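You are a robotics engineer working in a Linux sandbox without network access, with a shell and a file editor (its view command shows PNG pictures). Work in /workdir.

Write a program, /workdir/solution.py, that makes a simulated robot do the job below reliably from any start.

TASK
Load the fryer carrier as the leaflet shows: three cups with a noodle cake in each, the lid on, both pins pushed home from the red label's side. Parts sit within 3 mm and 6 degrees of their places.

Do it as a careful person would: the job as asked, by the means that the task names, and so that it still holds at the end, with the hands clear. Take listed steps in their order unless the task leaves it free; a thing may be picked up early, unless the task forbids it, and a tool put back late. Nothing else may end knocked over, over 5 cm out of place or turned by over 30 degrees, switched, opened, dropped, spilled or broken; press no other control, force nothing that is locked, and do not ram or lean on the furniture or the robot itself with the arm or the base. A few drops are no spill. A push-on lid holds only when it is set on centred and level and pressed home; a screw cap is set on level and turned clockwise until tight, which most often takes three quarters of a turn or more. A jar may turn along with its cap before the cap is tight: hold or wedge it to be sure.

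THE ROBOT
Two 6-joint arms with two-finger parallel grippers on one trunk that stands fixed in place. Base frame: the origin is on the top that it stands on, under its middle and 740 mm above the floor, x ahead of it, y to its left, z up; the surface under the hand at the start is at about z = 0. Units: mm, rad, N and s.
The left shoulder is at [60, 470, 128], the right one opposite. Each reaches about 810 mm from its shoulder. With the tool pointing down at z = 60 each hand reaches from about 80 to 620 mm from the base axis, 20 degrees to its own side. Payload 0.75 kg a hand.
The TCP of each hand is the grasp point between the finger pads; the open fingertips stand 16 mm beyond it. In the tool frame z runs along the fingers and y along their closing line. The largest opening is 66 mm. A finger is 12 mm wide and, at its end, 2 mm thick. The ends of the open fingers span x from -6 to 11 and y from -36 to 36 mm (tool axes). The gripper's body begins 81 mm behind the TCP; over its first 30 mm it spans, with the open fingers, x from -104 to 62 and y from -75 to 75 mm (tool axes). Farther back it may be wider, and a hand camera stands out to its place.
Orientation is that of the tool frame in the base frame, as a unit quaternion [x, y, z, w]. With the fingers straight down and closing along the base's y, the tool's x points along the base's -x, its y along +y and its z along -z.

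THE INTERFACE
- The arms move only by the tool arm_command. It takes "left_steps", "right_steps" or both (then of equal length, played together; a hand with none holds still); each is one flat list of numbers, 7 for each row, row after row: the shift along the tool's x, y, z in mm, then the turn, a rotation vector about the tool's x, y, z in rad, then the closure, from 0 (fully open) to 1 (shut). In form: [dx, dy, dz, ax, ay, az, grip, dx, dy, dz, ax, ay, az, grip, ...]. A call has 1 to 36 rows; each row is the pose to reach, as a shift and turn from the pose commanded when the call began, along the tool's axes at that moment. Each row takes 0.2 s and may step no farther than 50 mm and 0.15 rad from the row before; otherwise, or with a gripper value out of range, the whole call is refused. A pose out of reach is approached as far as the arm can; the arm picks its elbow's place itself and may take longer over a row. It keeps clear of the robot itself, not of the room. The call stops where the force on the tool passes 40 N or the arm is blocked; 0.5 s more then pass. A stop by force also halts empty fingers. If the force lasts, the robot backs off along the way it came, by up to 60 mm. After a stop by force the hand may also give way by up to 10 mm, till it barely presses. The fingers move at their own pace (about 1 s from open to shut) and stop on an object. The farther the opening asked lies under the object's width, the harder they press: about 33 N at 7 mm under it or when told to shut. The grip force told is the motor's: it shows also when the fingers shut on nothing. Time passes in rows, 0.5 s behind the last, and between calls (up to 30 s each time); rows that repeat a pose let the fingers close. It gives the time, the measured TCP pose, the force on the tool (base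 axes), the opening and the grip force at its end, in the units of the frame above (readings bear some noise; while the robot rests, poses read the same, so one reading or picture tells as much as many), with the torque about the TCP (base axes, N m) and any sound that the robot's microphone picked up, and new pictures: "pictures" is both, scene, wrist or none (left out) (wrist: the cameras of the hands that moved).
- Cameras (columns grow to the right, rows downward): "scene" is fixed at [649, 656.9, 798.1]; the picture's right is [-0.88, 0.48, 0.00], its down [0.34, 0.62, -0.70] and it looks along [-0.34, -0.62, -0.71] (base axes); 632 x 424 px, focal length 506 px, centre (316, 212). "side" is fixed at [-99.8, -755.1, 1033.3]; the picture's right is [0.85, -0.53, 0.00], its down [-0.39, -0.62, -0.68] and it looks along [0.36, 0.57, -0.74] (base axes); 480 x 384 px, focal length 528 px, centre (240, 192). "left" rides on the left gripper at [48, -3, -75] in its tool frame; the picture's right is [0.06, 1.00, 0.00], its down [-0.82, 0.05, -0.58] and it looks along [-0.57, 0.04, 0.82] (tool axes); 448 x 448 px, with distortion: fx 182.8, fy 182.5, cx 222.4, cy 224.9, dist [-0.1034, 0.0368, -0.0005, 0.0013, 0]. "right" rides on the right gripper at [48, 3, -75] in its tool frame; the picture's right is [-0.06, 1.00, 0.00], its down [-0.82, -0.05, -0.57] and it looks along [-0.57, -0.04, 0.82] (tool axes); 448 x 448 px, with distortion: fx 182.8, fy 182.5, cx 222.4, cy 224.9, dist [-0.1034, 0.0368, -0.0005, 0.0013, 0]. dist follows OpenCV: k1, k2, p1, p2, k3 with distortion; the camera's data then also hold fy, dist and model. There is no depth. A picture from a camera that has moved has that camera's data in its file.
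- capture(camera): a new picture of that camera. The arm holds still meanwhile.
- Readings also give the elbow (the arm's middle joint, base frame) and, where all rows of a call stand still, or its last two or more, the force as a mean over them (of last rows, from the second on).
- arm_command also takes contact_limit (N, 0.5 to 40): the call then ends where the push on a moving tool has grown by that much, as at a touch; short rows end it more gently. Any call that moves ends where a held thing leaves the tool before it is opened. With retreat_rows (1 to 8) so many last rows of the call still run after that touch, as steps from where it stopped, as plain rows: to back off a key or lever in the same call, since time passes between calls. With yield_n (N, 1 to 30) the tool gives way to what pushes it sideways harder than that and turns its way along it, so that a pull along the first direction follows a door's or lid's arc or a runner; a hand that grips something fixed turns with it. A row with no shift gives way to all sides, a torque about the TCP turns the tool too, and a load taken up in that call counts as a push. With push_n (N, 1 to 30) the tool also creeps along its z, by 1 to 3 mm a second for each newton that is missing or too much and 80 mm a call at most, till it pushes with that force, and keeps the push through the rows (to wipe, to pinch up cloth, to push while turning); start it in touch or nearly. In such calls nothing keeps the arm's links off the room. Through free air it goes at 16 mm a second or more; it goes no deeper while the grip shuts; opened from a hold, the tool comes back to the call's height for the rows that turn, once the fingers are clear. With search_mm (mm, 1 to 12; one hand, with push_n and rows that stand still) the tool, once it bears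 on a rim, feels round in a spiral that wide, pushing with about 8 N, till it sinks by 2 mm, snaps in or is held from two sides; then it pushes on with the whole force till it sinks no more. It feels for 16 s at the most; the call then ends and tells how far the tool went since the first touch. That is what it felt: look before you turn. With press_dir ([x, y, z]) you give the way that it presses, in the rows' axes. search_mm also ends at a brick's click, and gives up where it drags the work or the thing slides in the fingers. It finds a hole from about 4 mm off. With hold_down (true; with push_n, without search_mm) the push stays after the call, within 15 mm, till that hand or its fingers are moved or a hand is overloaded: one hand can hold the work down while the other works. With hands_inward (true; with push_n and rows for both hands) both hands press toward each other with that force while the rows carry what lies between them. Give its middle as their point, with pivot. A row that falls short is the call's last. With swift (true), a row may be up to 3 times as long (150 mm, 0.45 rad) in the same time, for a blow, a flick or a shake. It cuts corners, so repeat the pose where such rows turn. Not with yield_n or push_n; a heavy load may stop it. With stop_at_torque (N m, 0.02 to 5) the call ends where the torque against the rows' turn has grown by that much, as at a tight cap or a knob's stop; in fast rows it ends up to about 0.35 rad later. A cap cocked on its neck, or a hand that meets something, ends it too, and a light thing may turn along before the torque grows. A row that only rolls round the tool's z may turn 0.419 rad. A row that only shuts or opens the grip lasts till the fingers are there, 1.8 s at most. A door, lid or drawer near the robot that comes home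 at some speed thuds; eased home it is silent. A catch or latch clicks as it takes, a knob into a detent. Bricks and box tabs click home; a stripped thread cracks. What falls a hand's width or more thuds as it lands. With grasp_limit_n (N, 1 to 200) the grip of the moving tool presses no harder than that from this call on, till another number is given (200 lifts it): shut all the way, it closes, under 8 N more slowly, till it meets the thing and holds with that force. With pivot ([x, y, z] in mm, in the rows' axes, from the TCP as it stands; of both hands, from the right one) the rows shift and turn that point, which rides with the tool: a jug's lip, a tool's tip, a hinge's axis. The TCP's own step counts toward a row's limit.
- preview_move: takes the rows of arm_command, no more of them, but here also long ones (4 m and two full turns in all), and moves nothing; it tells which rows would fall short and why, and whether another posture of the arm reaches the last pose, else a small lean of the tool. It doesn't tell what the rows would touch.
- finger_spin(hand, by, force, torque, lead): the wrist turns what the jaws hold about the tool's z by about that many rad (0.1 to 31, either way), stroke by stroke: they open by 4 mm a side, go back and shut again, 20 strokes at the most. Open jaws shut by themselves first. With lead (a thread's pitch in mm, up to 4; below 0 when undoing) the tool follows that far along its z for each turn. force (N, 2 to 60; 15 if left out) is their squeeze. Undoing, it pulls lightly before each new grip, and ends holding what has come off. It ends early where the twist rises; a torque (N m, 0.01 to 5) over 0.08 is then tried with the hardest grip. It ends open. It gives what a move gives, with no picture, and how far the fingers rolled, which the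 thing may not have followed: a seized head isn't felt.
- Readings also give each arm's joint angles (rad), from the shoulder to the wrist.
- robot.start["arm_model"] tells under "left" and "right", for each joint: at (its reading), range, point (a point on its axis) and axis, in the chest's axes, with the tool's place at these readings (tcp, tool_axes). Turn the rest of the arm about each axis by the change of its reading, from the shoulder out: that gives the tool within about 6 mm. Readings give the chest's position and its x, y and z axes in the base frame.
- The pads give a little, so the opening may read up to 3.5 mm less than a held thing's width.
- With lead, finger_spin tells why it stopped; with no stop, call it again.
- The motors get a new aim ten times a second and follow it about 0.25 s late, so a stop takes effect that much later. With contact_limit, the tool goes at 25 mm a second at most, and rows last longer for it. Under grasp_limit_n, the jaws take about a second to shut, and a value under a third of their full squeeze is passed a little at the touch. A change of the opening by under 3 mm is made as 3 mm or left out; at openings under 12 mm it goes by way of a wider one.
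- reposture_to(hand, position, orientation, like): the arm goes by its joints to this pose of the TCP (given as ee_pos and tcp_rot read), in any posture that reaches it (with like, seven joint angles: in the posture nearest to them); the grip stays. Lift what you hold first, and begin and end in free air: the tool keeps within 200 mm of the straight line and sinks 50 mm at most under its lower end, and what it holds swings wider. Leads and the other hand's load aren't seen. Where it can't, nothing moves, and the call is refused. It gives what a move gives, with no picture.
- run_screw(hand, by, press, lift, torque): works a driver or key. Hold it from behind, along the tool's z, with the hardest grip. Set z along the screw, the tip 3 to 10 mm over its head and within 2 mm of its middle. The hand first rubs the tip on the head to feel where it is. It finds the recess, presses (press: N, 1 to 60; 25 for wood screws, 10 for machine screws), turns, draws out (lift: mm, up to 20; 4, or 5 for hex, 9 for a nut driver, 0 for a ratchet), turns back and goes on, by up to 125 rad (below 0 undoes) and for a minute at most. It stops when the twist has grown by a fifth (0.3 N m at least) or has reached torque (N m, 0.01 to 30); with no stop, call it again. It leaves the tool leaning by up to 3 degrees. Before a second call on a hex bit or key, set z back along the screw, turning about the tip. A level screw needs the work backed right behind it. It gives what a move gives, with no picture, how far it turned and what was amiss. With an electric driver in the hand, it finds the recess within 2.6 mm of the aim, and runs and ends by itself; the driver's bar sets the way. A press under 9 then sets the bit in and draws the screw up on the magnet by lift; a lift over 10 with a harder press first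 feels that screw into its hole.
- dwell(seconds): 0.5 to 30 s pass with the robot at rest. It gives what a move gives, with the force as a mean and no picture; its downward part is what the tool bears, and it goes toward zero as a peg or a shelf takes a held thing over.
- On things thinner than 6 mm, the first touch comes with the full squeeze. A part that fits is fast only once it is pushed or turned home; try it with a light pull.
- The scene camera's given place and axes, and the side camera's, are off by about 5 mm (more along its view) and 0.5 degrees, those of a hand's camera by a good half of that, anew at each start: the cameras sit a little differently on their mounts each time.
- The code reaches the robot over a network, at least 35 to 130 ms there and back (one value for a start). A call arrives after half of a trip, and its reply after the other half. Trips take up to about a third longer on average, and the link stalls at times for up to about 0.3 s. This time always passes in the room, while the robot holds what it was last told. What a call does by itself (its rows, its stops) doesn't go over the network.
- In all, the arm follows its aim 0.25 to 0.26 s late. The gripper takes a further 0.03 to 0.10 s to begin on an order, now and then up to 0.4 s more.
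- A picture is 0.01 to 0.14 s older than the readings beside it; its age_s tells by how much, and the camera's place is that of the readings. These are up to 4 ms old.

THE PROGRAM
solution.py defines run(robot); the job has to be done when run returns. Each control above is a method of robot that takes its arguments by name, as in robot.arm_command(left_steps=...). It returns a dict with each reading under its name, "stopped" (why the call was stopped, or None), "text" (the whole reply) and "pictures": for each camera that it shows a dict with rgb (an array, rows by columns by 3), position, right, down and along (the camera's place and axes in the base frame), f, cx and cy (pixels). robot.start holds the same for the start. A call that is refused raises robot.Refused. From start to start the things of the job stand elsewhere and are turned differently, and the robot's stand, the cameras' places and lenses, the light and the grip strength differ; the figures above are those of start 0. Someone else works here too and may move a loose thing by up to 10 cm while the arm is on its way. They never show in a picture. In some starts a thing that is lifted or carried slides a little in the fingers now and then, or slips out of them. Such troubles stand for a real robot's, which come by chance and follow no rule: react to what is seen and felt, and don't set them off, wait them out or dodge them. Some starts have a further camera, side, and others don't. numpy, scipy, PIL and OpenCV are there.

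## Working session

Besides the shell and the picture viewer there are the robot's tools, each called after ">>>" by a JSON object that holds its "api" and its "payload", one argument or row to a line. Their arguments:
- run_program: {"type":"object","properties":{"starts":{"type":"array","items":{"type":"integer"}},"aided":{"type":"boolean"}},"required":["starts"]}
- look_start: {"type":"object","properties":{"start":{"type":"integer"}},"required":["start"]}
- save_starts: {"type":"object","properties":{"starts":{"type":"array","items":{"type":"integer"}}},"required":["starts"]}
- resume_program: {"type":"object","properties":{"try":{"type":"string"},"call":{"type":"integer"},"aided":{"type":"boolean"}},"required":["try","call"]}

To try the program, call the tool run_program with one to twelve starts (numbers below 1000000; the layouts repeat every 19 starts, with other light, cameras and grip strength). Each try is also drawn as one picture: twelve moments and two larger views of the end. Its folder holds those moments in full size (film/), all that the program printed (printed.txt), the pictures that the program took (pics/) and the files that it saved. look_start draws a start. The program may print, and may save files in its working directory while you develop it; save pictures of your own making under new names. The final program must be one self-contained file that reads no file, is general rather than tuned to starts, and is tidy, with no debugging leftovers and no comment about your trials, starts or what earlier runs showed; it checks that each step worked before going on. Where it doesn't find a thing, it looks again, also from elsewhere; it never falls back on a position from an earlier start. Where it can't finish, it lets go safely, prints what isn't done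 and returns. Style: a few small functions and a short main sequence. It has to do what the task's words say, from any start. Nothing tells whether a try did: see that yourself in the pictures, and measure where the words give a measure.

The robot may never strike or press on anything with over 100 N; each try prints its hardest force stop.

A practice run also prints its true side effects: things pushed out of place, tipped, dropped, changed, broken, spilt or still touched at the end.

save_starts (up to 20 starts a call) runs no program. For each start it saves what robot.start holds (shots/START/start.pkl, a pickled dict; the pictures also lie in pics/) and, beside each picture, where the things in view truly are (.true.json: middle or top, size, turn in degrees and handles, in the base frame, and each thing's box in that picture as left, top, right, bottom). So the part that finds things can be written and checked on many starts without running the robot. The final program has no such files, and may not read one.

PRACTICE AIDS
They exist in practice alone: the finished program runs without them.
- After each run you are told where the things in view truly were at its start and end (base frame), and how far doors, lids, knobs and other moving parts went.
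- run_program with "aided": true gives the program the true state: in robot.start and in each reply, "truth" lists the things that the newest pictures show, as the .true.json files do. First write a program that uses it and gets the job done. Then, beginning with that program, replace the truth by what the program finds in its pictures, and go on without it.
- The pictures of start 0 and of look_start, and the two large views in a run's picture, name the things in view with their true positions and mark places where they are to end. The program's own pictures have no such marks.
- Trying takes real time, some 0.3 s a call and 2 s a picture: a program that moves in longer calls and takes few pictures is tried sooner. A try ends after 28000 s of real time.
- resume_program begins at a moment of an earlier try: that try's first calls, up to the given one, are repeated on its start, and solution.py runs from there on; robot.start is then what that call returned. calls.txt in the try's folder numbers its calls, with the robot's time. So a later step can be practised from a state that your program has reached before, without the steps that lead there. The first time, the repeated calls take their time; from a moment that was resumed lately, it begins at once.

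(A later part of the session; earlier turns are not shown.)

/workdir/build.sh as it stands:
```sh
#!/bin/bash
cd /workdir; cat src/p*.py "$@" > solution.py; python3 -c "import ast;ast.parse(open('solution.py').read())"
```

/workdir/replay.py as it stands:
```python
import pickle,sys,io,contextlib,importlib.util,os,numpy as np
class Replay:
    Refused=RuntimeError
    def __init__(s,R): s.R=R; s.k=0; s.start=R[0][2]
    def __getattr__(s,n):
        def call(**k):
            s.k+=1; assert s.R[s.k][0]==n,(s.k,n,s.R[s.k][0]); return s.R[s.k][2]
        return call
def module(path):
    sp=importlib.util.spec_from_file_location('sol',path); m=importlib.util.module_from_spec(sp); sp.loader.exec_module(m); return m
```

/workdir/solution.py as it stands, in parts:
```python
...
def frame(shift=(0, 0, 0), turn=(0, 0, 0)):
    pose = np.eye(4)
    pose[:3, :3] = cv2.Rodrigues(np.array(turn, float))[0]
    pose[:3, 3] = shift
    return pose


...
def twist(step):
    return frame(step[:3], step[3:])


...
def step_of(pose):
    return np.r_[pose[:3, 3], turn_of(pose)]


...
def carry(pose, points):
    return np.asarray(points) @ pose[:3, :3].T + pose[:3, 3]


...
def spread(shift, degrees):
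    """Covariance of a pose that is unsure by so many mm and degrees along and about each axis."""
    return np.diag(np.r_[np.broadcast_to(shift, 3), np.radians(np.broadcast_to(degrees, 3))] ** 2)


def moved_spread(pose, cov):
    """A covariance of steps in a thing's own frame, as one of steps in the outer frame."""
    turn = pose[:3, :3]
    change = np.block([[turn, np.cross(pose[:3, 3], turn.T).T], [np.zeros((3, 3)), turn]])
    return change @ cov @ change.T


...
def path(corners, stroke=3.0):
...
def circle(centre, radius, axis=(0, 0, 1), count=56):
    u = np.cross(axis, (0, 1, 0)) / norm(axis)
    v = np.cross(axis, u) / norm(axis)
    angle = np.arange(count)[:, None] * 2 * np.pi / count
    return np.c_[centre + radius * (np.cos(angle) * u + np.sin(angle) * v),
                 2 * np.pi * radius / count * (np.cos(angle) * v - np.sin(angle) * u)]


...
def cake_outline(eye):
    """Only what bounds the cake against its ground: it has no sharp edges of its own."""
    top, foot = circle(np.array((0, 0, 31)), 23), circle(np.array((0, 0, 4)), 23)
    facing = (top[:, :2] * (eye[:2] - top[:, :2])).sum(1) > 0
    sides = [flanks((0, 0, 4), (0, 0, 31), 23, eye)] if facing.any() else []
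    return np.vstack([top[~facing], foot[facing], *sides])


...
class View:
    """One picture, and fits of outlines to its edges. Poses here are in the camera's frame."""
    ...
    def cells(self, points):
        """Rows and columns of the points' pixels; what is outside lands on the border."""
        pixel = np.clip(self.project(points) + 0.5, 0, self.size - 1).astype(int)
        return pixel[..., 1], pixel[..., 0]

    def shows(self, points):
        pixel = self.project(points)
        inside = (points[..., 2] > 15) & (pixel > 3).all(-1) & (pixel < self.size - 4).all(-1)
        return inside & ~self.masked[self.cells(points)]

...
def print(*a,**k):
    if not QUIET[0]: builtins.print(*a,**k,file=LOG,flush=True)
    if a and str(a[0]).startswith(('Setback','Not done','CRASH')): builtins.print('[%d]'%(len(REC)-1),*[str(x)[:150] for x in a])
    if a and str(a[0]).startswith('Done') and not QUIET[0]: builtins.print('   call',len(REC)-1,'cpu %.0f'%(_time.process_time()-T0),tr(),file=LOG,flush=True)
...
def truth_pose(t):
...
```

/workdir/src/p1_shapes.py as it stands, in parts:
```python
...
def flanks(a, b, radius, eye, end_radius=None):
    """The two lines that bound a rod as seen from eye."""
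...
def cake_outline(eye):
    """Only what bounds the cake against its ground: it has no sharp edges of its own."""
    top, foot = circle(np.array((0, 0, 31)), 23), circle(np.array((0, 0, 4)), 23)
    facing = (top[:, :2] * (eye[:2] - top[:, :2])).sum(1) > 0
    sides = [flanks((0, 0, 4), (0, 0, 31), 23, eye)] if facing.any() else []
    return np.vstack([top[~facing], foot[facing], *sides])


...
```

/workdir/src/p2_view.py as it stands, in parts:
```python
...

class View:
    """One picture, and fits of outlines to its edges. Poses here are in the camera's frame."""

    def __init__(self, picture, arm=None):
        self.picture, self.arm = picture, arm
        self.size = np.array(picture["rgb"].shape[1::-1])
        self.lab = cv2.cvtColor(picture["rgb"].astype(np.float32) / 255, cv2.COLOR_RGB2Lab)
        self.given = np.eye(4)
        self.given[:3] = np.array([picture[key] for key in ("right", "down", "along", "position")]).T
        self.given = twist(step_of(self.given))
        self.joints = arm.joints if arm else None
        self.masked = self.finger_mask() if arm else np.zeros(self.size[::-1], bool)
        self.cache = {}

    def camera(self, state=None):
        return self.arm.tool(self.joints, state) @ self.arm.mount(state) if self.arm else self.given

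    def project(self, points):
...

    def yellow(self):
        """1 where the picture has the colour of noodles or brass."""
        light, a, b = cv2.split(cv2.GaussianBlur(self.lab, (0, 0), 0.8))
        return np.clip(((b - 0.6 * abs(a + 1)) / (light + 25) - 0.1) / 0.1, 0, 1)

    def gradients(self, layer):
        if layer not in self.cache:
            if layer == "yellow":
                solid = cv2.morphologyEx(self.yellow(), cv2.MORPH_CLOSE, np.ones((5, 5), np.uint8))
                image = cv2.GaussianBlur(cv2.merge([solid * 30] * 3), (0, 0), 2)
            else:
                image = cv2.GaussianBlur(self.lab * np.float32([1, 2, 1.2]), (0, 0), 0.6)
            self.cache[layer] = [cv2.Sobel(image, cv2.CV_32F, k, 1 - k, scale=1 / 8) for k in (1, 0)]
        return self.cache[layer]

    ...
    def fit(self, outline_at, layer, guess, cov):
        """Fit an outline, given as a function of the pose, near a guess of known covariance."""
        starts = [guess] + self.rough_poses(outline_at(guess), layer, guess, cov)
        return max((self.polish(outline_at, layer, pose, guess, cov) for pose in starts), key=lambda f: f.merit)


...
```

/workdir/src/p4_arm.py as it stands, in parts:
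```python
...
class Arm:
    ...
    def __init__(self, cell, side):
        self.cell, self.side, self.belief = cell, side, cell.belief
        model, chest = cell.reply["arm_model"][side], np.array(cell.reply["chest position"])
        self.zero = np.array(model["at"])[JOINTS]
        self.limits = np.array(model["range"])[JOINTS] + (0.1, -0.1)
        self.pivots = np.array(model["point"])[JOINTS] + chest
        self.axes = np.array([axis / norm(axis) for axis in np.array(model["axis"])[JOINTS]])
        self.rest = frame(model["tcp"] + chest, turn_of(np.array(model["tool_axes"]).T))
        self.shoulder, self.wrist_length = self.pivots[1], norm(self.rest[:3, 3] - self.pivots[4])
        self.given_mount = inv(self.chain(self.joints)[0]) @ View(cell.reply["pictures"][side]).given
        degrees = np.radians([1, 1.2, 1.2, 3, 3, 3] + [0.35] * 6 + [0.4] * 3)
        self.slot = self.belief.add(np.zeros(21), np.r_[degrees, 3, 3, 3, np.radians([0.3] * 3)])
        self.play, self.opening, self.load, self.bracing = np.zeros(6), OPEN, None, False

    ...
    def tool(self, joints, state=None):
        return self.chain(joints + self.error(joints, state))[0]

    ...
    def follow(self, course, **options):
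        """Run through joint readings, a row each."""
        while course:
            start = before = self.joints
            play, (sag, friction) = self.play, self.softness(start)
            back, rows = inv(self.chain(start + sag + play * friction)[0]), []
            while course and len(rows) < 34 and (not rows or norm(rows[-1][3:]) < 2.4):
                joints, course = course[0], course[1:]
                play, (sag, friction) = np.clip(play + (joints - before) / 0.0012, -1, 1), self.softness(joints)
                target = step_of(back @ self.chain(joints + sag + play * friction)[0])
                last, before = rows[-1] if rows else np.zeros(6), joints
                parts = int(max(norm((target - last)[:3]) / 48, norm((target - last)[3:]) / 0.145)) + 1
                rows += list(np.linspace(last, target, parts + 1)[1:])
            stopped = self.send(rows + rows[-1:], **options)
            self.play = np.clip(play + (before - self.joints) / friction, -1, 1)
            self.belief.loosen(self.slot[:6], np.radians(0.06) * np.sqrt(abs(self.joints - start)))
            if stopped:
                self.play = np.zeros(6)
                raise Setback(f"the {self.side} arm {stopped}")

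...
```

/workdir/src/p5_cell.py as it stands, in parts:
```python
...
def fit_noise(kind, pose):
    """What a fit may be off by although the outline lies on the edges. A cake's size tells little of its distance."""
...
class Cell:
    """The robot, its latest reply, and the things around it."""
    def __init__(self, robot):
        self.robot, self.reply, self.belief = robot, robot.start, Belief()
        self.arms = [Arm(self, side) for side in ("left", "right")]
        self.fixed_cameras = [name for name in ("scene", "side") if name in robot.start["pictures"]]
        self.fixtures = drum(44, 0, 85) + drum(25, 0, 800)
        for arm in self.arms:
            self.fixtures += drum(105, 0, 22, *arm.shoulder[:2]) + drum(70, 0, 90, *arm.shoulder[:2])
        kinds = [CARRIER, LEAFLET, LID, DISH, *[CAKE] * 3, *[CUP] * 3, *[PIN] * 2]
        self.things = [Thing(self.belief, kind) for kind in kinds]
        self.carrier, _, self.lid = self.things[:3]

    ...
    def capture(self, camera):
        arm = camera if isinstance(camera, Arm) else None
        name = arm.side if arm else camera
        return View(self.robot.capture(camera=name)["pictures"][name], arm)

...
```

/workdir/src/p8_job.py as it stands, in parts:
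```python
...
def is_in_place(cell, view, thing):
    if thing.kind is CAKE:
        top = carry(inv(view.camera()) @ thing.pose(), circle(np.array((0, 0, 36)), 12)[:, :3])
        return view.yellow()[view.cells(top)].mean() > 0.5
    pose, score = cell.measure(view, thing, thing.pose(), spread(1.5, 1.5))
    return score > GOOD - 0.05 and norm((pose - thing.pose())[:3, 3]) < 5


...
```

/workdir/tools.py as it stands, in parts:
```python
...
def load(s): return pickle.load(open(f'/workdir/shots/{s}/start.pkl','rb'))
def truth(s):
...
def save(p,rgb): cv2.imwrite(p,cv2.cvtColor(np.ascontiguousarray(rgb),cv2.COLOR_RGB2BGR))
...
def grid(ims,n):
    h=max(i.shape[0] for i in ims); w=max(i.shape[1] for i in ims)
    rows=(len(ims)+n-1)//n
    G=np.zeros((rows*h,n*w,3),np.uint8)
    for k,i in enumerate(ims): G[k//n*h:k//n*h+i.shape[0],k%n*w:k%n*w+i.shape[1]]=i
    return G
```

```bash
cd /workdir && cat > col.py <<'E'
import sys,glob; from replay import *; from rv import rec; from tools import *
os.chdir('/tmp'); m=module('/workdir/solution.py')
from numpy.linalg import inv
np.set_printoptions(precision=0,suppress=True,linewidth=200)
def lab(c): return cv2.cvtColor(np.float32(np.clip(c,0,255)).reshape(1,1,3)/255,cv2.COLOR_RGB2Lab).ravel()
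grid_=np.array([(x,y,0) for x in range(120,520,12) for y in range(-450,450,12)],float)
for s in range(19):
    st=load(s); T=truth(s)
    for cam,p in st['pictures'].items():
        v=m.View(p); 
        if cam in('left','right'): v.masked[215:]=True
        X=m.carry(inv(v.given),grid_); X=X[v.shows(X)]; px=p['rgb'][v.cells(X)].astype(float)
        med=np.median(px,0); g=np.array([150,175,165])/med; o={}
        for t in T:
            k,P=m.truth_pose(t)
            if k in (m.CAKE,m.PIN,m.CARRIER,m.DISH):
                pts=np.array([(x,y,0) for x in(-1,0,1) for y in (-1,0,1)])*{m.CAKE:9,m.PIN:2,m.CARRIER:3,m.DISH:70}[k]+(k.mark if k is not m.CAKE else (0,0,28))
                X=m.carry(inv(v.given)@P,pts)
                if v.shows(X).all(): o.setdefault(k.name,[]).append(lab(np.median(p['rgb'][v.cells(X)],0)*g))
        if cam!='side' and s%2==0 or s==8: print(s,cam[:2],med,*['%s%s'%(k[:3],max(v,key=lambda c:c[2])) for k,v in o.items()])
E
python3 col.py
```

```text
0 sc [177. 193. 179.] car[33. 35. 26.] cak[63. -8. 22.] pin[31. -2. 20.] dis[84. -7. 12.]
0 ri [207. 209. 191.] cak[ 65. -11.  20.] dis[ 76. -10.   5.]
0 le [149. 152. 141.] cak[57. -9. 21.] pin[ 56. -12.   2.]
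2 sc [203. 222. 208.] car[32. 34. 24.] cak[66. -7. 20.] pin[33. -4. 22.] dis[79. -7.  5.]
2 ri [202. 213. 198.]
2 le [193. 205. 190.] pin[29. -3. 12.]
4 sc [195. 220. 219.] car[ 4. -1. -0.] cak[66. -8. 18.] pin[80. -6.  7.] dis[63. -7. 14.]
4 ri [216. 230. 228.] car[17. -3.  0.] cak[ 62. -10.  18.] dis[77. -8.  3.]
4 le [188. 212. 215.] car[35. 34. 23.] cak[83. -7.  6.] pin[ 83. -10.  19.]
6 sc [188. 199. 188.] car[35. 28. 18.] cak[49. -6. 17.] pin[35. -6.  4.] dis[81. -6.  3.]
6 ri [189. 199. 185.] car[11. -2.  1.] cak[64. -9. 20.] pin[36. -7. 17.] dis[79. -7.  4.]
6 le [192. 201. 190.] car[73. -4.  4.] cak[61. -7. 21.] pin[39.  6. 27.]
8 sc [141. 149. 139.] car[29. -2.  1.] cak[78. -8. 22.] pin[ 60. -10.   3.] dis[96. -8.  5.]
8 ri [188. 197. 190.] cak[81. -7.  5.] pin[43. -9. 10.] dis[76. -6.  6.]
8 le [162. 172. 164.]
8 si [160. 164. 154.] car[32. 34. 22.] cak[58. -8. 21.] pin[ 93. -13.  41.] dis[75. -8. 10.]
10 sc [172. 192. 179.] car[39. 37. 24.] cak[71. -8. 24.] pin[32. -1. 26.] dis[90. -4.  3.]
10 ri [185. 198. 188.] car[ 71. -12.   1.] cak[ 69. -10.  19.] pin[ 57. -11.   2.] dis[82. -8.  3.]
10 le [185. 202. 196.] car[38. 29. 19.] cak[72. -9. 14.] pin[64. -4. 37.]
12 sc [144. 159. 153.] car[36. 38. 24.] cak[74. -8. 20.] pin[24.  0. 19.] dis[84. -6.  6.]
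12 ri [215. 224. 213.] car[33. 30. 20.] cak[57. -8. 19.] dis[76. -7.  5.]
12 le [212. 226. 220.] cak[67. -8. 12.] pin[ 51. -10.   2.]
14 sc [165. 174. 162.] car[34. 32. 21.] cak[59. -6. 19.] pin[ 68. -10.   3.] dis[76. -6.  4.]
14 ri [175. 188. 178.] car[50.  8.  8.] cak[47. -6. 18.] pin[ 73. -10.  14.]
14 le [176. 185. 176.]
16 sc [179. 191. 167.] car[30. 31. 22.] cak[52. -7. 19.] pin[38.  2. 29.] dis[83. -8.  5.]
16 ri [165. 161. 144.] car[28. 25. 19.] cak[ 60. -12.  20.]
16 le [170. 178. 162.] car[34. 34. 24.]
18 sc [155. 168. 161.] car[37. 30. 20.] cak[54. -7. 20.] pin[61. -1. 32.] dis[85. -7.  6.]
18 ri [194. 202. 191.] cak[68. -9. 18.] pin[ 67. -10.   2.]
18 le [159. 162. 153.] pin[ 57. -12.   3.]
```

```bash
cd /workdir && python3 - <<'E'
p=open('src/p2_view.py').read()
a=p.index('class View:'); b=p.index('        self.joints = arm.joints')
p=p[:a]+'''def given_pose(picture):
    pose = np.eye(4)
    pose[:3] = np.array([picture[key] for key in ("right", "down", "along", "position")]).T
    return twist(step_of(pose))


def white_balance(picture):
    """Gains that turn the table, the greenest of what a camera sees on its plane, into a set grey."""
    view = View(picture)
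    points = carry(inv(view.given), [(x, y, 0) for x in range(100, 550, 10) for y in range(-450, 450, 10)])
    cells = view.cells(points[view.shows(points)])
    greenness = -view.lab[cells][:, 1]
    return 165 / np.median(picture["rgb"][cells][greenness >= np.percentile(greenness, 60)], axis=0)


class View:
    """One picture, and fits of outlines to its edges. Poses here are in the camera's frame."""

    def __init__(self, picture, arm=None, gains=1.0):
        self.picture, self.arm, self.given = picture, arm, given_pose(picture)
        self.size = np.array(picture["rgb"].shape[1::-1])
        self.lab = cv2.cvtColor(np.float32(picture["rgb"] / 255), cv2.COLOR_RGB2Lab)
        self.balanced = cv2.cvtColor(np.float32(picture["rgb"] / 255 * gains / max(np.max(gains), 1)), cv2.COLOR_RGB2Lab)
'''+p[b:]
a=p.index('    def yellow(self):'); b=p.index('    def gradients(')
p=p[:a]+'''    def colour(self, name):
        """From 0 to 1: how yellow, as noodles and brass are, or how red each pixel is."""
        if name not in self.cache:
            light, a, b = cv2.split(cv2.GaussianBlur(self.balanced, (0, 0), 0.7))
            strength = b - 0.6 * abs(a - 4) if name == "yellow" else 0.5 * (a - abs(b - 0.5 * a)) - 4
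            self.cache[name] = np.clip((strength / (light + 25) - 0.025) / 0.17, 0, 1)
        return self.cache[name]

'''+p[b:]
p=p.replace("cv2.morphologyEx(self.yellow(),","cv2.morphologyEx(self.colour(layer),")
open('src/p2_view.py','w').write(p)
p=open('src/p4_arm.py').read()
p=p.replace('View(cell.reply["pictures"][side]).given','given_pose(cell.reply["pictures"][side])')
p=p.replace('''            self.play = np.clip(play + (before - self.joints) / friction, -1, 1)
''','''            moved, short = self.joints - start, (before - self.joints) / friction
            slid = (abs(moved) > 0.0025) & (moved * play > 0)
            self.play = np.clip(play + short * np.where(slid, 0.4, 1), -1, 1)
''').replace("np.sqrt(abs(self.joints - start))","np.sqrt(abs(moved))")
open('src/p4_arm.py','w').write(p)
p=open('src/p5_cell.py').read()
p=p.replace('''        self.fixtures = ''','''        self.gains = {name: white_balance(picture) for name, picture in robot.start["pictures"].items()}
        self.fixtures = ''',1)
p=p.replace('''["pictures"][name], arm)''','''["pictures"][name], arm, self.gains[name])''')
open('src/p5_cell.py','w').write(p)
p=open('src/p8_job.py').read()
p=p.replace('view.yellow()','view.colour("yellow")')
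open('src/p8_job.py','w').write(p)
E
cat > ds.py <<'E'
import sys,glob,os,pickle; os.environ['OMP_NUM_THREADS']=os.environ['OPENBLAS_NUM_THREADS']='1'
from replay import *; from rv import rec; from tools import *
from numpy.linalg import inv,norm
os.makedirs('/tmp/w',exist_ok=True); os.chdir('/tmp/w'); m=module('/workdir/solution.py'); m.QUIET[0]=True
np.set_printoptions(precision=1,suppress=True,linewidth=200)
class Run:
    def __init__(s,name,calibrated=True):
        s.R=R=rec(name); s.name=name
        class Rb: start=R[0][2]
        s.cell=m.Cell(Rb); s.moves,s.cams,st=pickle.load(open(f'/workdir/runs/{name}/moves.pkl','rb'))
        if calibrated: s.cell.belief.state[:42]=st[:42]
        s.caps=[k for k,r in enumerate(R) if r[0]=='capture']
    def view(s,k):
        s.cell.reply=next(r[2] for r in s.R[k::-1] if r[0]!='capture'); cam=s.R[k][1]['camera']
        arm={a.side:a for a in s.cell.arms}.get(cam); v=m.View(s.R[k][2]['pictures'][cam],arm,s.cell.gains[cam]); v.call=k; return v
    def truth(s,k): return [(*m.truth_pose(t),t) for t in s.R[k][2].get('truth',[])]
def runs(pat): return sorted(os.path.basename(r) for r in glob.glob('/workdir/runs/'+pat) if os.path.exists(r+'/rec.pkl'))
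def draw(v,pose,outline,im=None,k=1,col=(255,0,255)):
    im=up(v.picture['rgb'],k).copy() if im is None else im; X=m.carry(pose,outline[:,:3])
    for u in v.project(X[v.shows(X)]): cv2.circle(im,tuple(int(x) for x in np.round(u*k+(k-1)/2)),1 if k>1 else 0,col,-1)
    return im
E
cat > ck.py <<'E'
from ds import *
ims=[]
for name in runs('01[01]*'):
    r=Run(name); out={}
    for k in r.caps:
        if r.R[k][1]['camera']not in('left','right'): continue
        cakes=[(P,t) for K,P,t in r.truth(k) if K is m.CAKE]
        if not cakes: continue
        v=r.view(k); cam=v.camera(); tool=v.arm.pose()
        P,t=min(cakes,key=lambda c:norm((c[0]-tool)[:2,3]))
        if norm((P-tool)[:2,3])>15 or tool[2,3]>180 or 8<P[2,3]<20: continue
        held=P[2,3]>20; g=inv(cam)@P
        f=v.fit(lambda p:m.cake_outline(inv(p)[:3,3]),'yellow',g,m.moved_spread(g,m.spread(3,0))+m.fit_noise(m.CAKE,g))
        c=np.array((0,0,18.)); ratio=norm(m.carry(f.pose,c))/norm(m.carry(g,c))
        out.setdefault('held' if held else 'dish',[]).append(round(ratio,2))
        if len(out['held' if held else 'dish'])==(4 if held else 2) and len(ims)<12:
            u=v.project(m.carry(g,c)).astype(int); Y=np.uint8(cv2.merge([v.colour('yellow')]*3)*255)
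            sl=np.s_[max(u[1]-55,0):u[1]+55,u[0]-55:u[0]+55]; o=m.cake_outline(inv(f.pose)[:3,3])
            ims.append(np.hstack([up(draw(v,f.pose,o)[sl],1.5),up(draw(v,f.pose,o,Y)[sl],1.5)]))
    print(name,{k:[float(x) for x in v] for k,v in out.items()})
save('/workdir/v/a.png',grid(ims,4))
E
./build.sh dev.py; python3 ck.py
```

```text
Traceback (most recent call last):
  File "/workdir/ck.py", line 17, in <module>
    u=v.project(m.carry(g,c)).astype(int); Y=np.uint8(cv2.merge([v.colour('yellow')]*3)*255)
                                                      ~~~~~~~~~^^^^^^^^^^^^^^^^^^^^^^^^
cv2.error: OpenCV(4.12.0) :-1: error: (-5:Bad argument) in function 'merge'
> Overload resolution failed:
>  - Can't parse 'mv'. Sequence item with index 0 has a wrong type
>  - Can't parse 'mv'. Sequence item with index 0 has a wrong type
```

View /workdir/v/a.png

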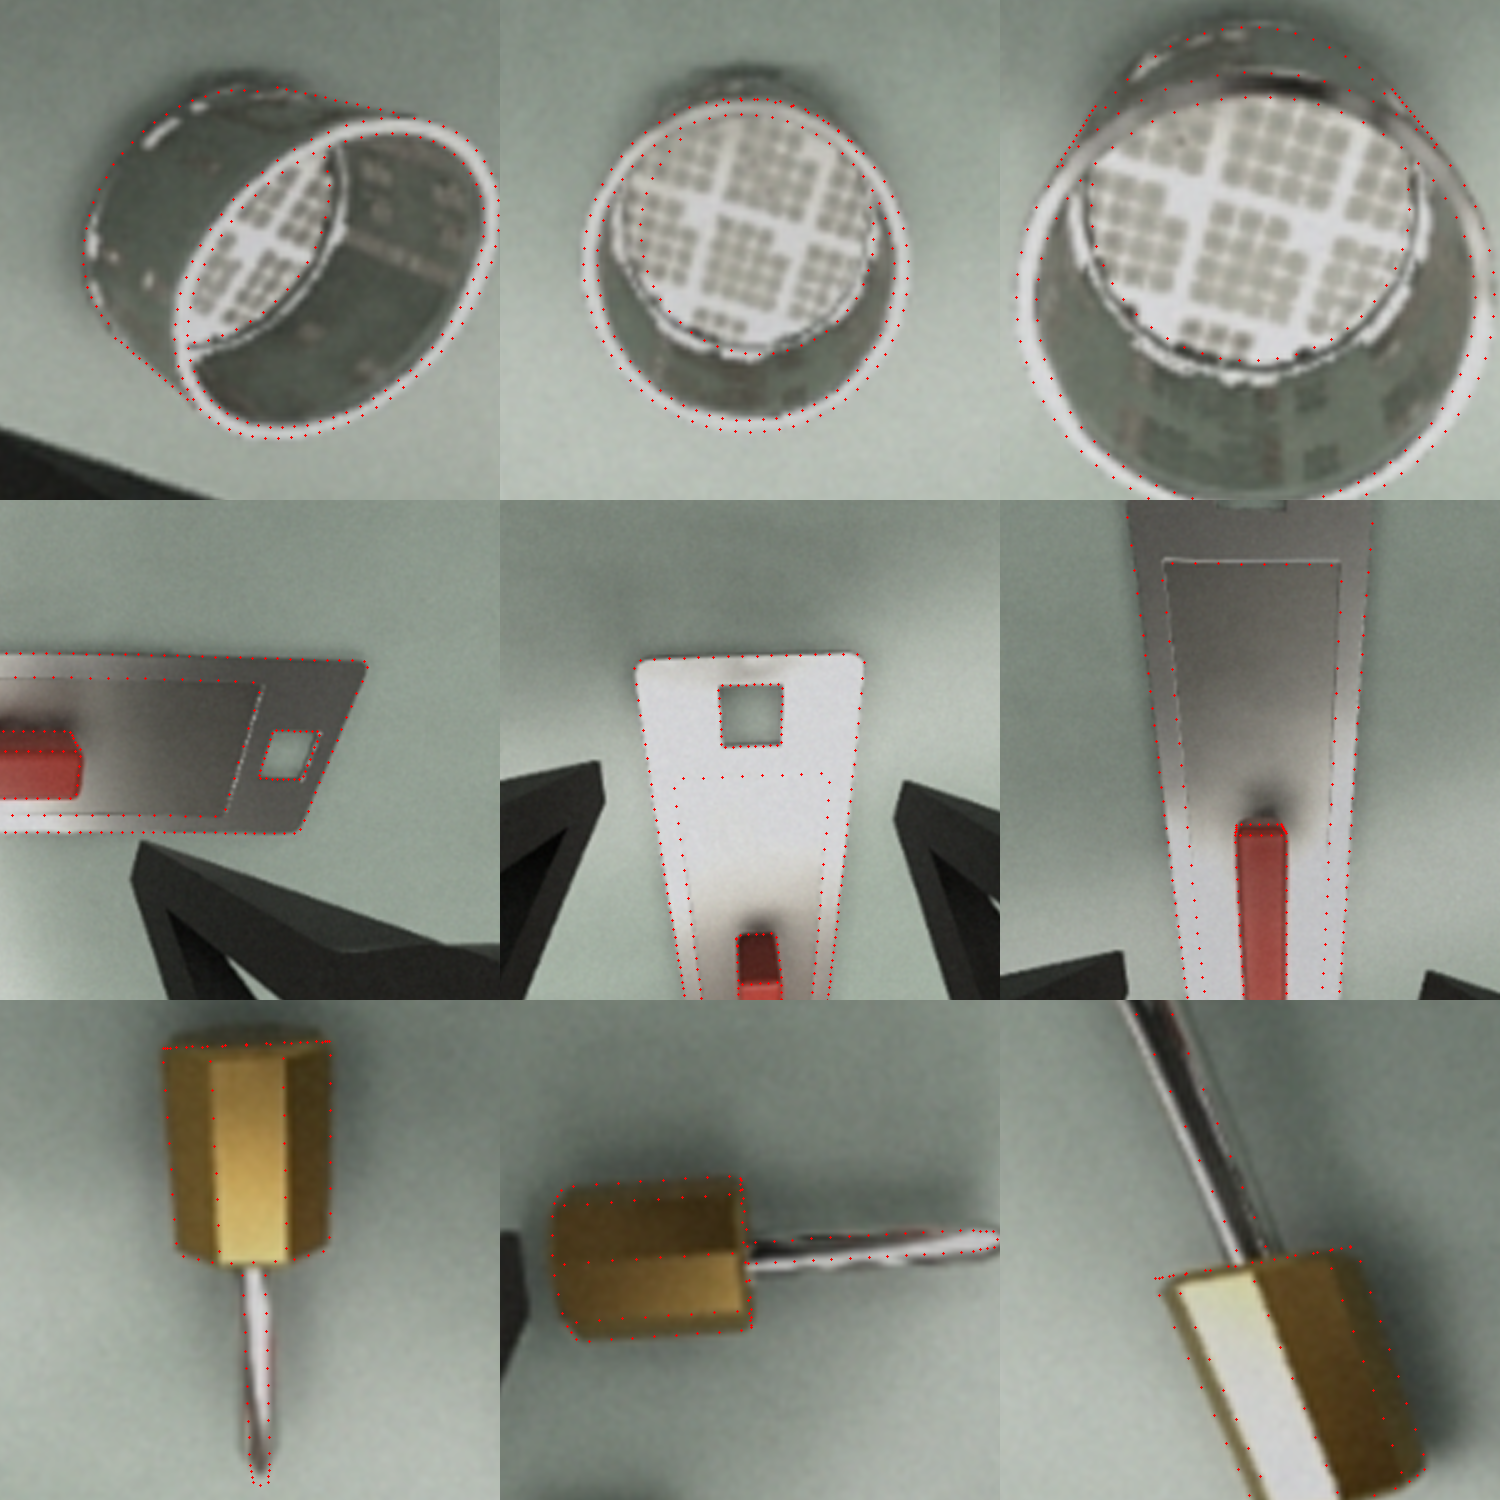

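```bash
cd /workdir && python3 - <<'E'
p=open('src/p2_view.py').read()
p=p.replace('''        if name not in self.cache:
            light, a, b = cv2.split(cv2.GaussianBlur(self.balanced, (0, 0), 0.7))
            strength = b - 0.6 * abs(a - 4) if name == "yellow" else 0.5 * (a - abs(b - 0.5 * a)) - 4
            self.cache[name] = np.clip((strength / (light + 25) - 0.025) / 0.17, 0, 1)
        return self.cache[name]
''','''        light, a, b = cv2.split(cv2.GaussianBlur(self.balanced, (0, 0), 0.7))
        strength = b - 0.6 * abs(a - 4) if name == "yellow" else 0.5 * (a - abs(b - 0.5 * a)) - 4
        return np.clip((strength / (light + 25) - 0.025) / 0.17, 0, 1)
''')
open('src/p2_view.py','w').write(p)
E
./build.sh dev.py; rm v/a.png; python3 ck.py
```

```text
010_start0 {'dish': [1.02, 1.01, 1.02, 1.0, 1.02, 1.0], 'held': [1.05, 1.06, 1.06, 1.02, 1.06, 1.04, 1.06, 1.09, 1.08]}
011_start20 {'dish': [0.99, 0.96, 0.92, 0.98, 1.01, 0.99, 1.01, 1.0], 'held': [0.97, 1.0, 0.99, 0.92, 1.1, 1.09, 1.01, 1.02, 1.04, 1.05, 1.04]}
011_start21 {}
011_start22 {'dish': [1.03, 1.02, 1.02, 1.02, 1.02, 1.01], 'held': [1.06, 1.02, 1.02, 1.09, 1.06, 1.05, 1.06, 1.06, 1.05]}
011_start24 {'dish': [1.0, 0.99, 1.02, 1.0, 1.01, 1.0], 'held': [1.02, 1.02, 1.02, 1.01, 1.01, 1.02, 1.0, 1.02, 1.01, 1.02, 1.0, 1.5]}
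011_start25 {'dish': [1.01, 0.99, 1.01, 0.99, 0.99, 0.98], 'held': [1.02, 1.03, 1.04, 1.01, 1.02, 1.02, 0.98, 0.95, 0.98, 1.03]}
011_start26 {}
011_start27 {'dish': [1.04, 1.04, 1.04, 1.03, 1.03, 1.04, 1.03, 1.03], 'held': [1.07, 1.03, 1.03, 1.06, 1.04, 1.05, 1.1, 1.08, 1.06, 1.1]}
011_start30 {'dish': [1.01, 1.0, 1.0, 0.99, 1.01, 0.99], 'held': [1.04, 1.05, 1.05, 1.02, 1.03, 1.02, 0.99, 1.01, 1.01, 1.01, 1.01, 1.52]}
```

View /workdir/v/a.png

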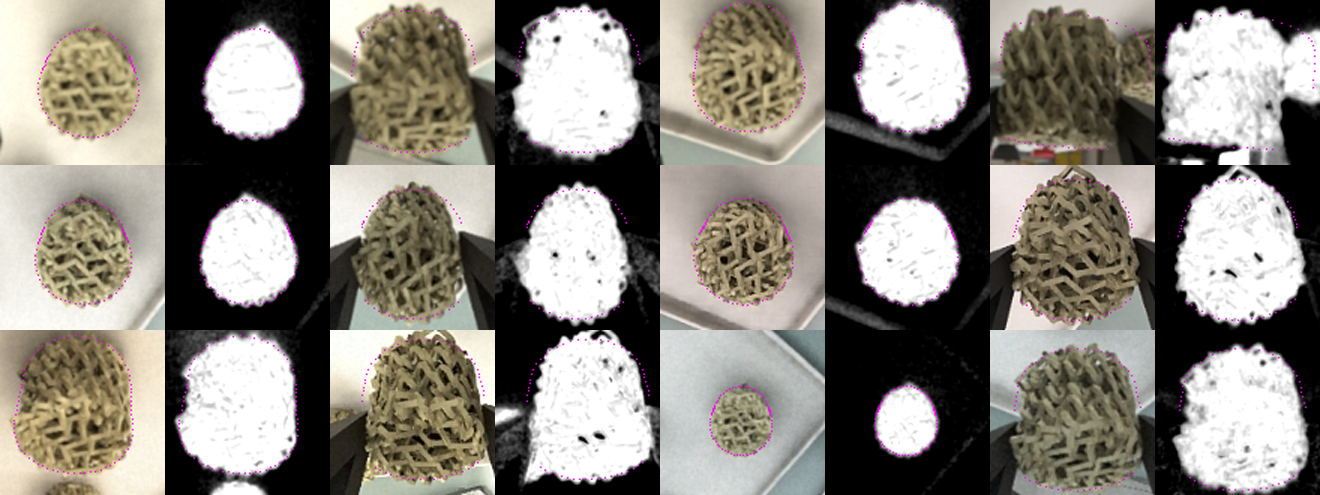

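```bash
cd /workdir && python3 - <<'E'
p=open('src/p1_shapes.py').read()
p=p.replace("top, foot = circle(np.array((0, 0, 31)), 23), circle(np.array((0, 0, 4)), 23)","top, foot = circle(np.array((0, 0, 32)), 22.5), circle(np.array((0, 0, 2.5)), 20.5)")
p=p.replace("sides = [flanks((0, 0, 4), (0, 0, 31), 23, eye)] if facing.any() else []","sides = [flanks((0, 0, 2.5), (0, 0, 32), 20.5, eye, 22.5)] if facing.any() else []")
open('src/p1_shapes.py','w').write(p)
E
./build.sh dev.py; python3 ck.py
```

```text
010_start0 {'dish': [0.99, 0.98, 0.98, 0.97, 0.98, 0.96], 'held': [1.0, 1.02, 1.02, 0.98, 1.02, 1.01, 1.02, 1.05, 1.04]}
011_start20 {'dish': [0.95, 0.93, 0.91, 0.94, 0.98, 0.96, 0.98, 0.97], 'held': [0.94, 0.97, 0.96, 0.97, 1.06, 1.05, 0.96, 0.98, 0.99, 1.0, 1.0]}
011_start21 {}
011_start22 {'dish': [1.0, 0.98, 0.98, 0.98, 0.98, 0.98], 'held': [1.01, 0.98, 0.97, 1.04, 1.02, 1.01, 1.02, 1.02, 1.02]}
011_start24 {'dish': [0.97, 0.96, 0.98, 0.97, 0.97, 0.96], 'held': [0.98, 0.97, 0.98, 0.97, 0.96, 0.98, 0.97, 0.98, 0.97, 0.98, 0.97, 1.49]}
011_start25 {'dish': [0.97, 0.96, 0.97, 0.96, 0.96, 0.94], 'held': [0.98, 0.99, 1.0, 0.98, 0.99, 0.98, 0.95, 0.92, 0.96, 0.99]}
011_start26 {}
011_start27 {'dish': [1.0, 1.0, 1.0, 0.99, 1.0, 1.0, 0.99, 0.99], 'held': [1.03, 0.99, 0.99, 1.02, 1.01, 1.01, 1.05, 1.04, 1.02, 1.08]}
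011_start30 {'dish': [0.98, 0.97, 0.97, 0.96, 0.97, 0.96], 'held': [1.0, 1.01, 1.01, 0.98, 0.99, 0.98, 0.96, 0.97, 0.97, 0.98, 0.98, 1.47]}
```

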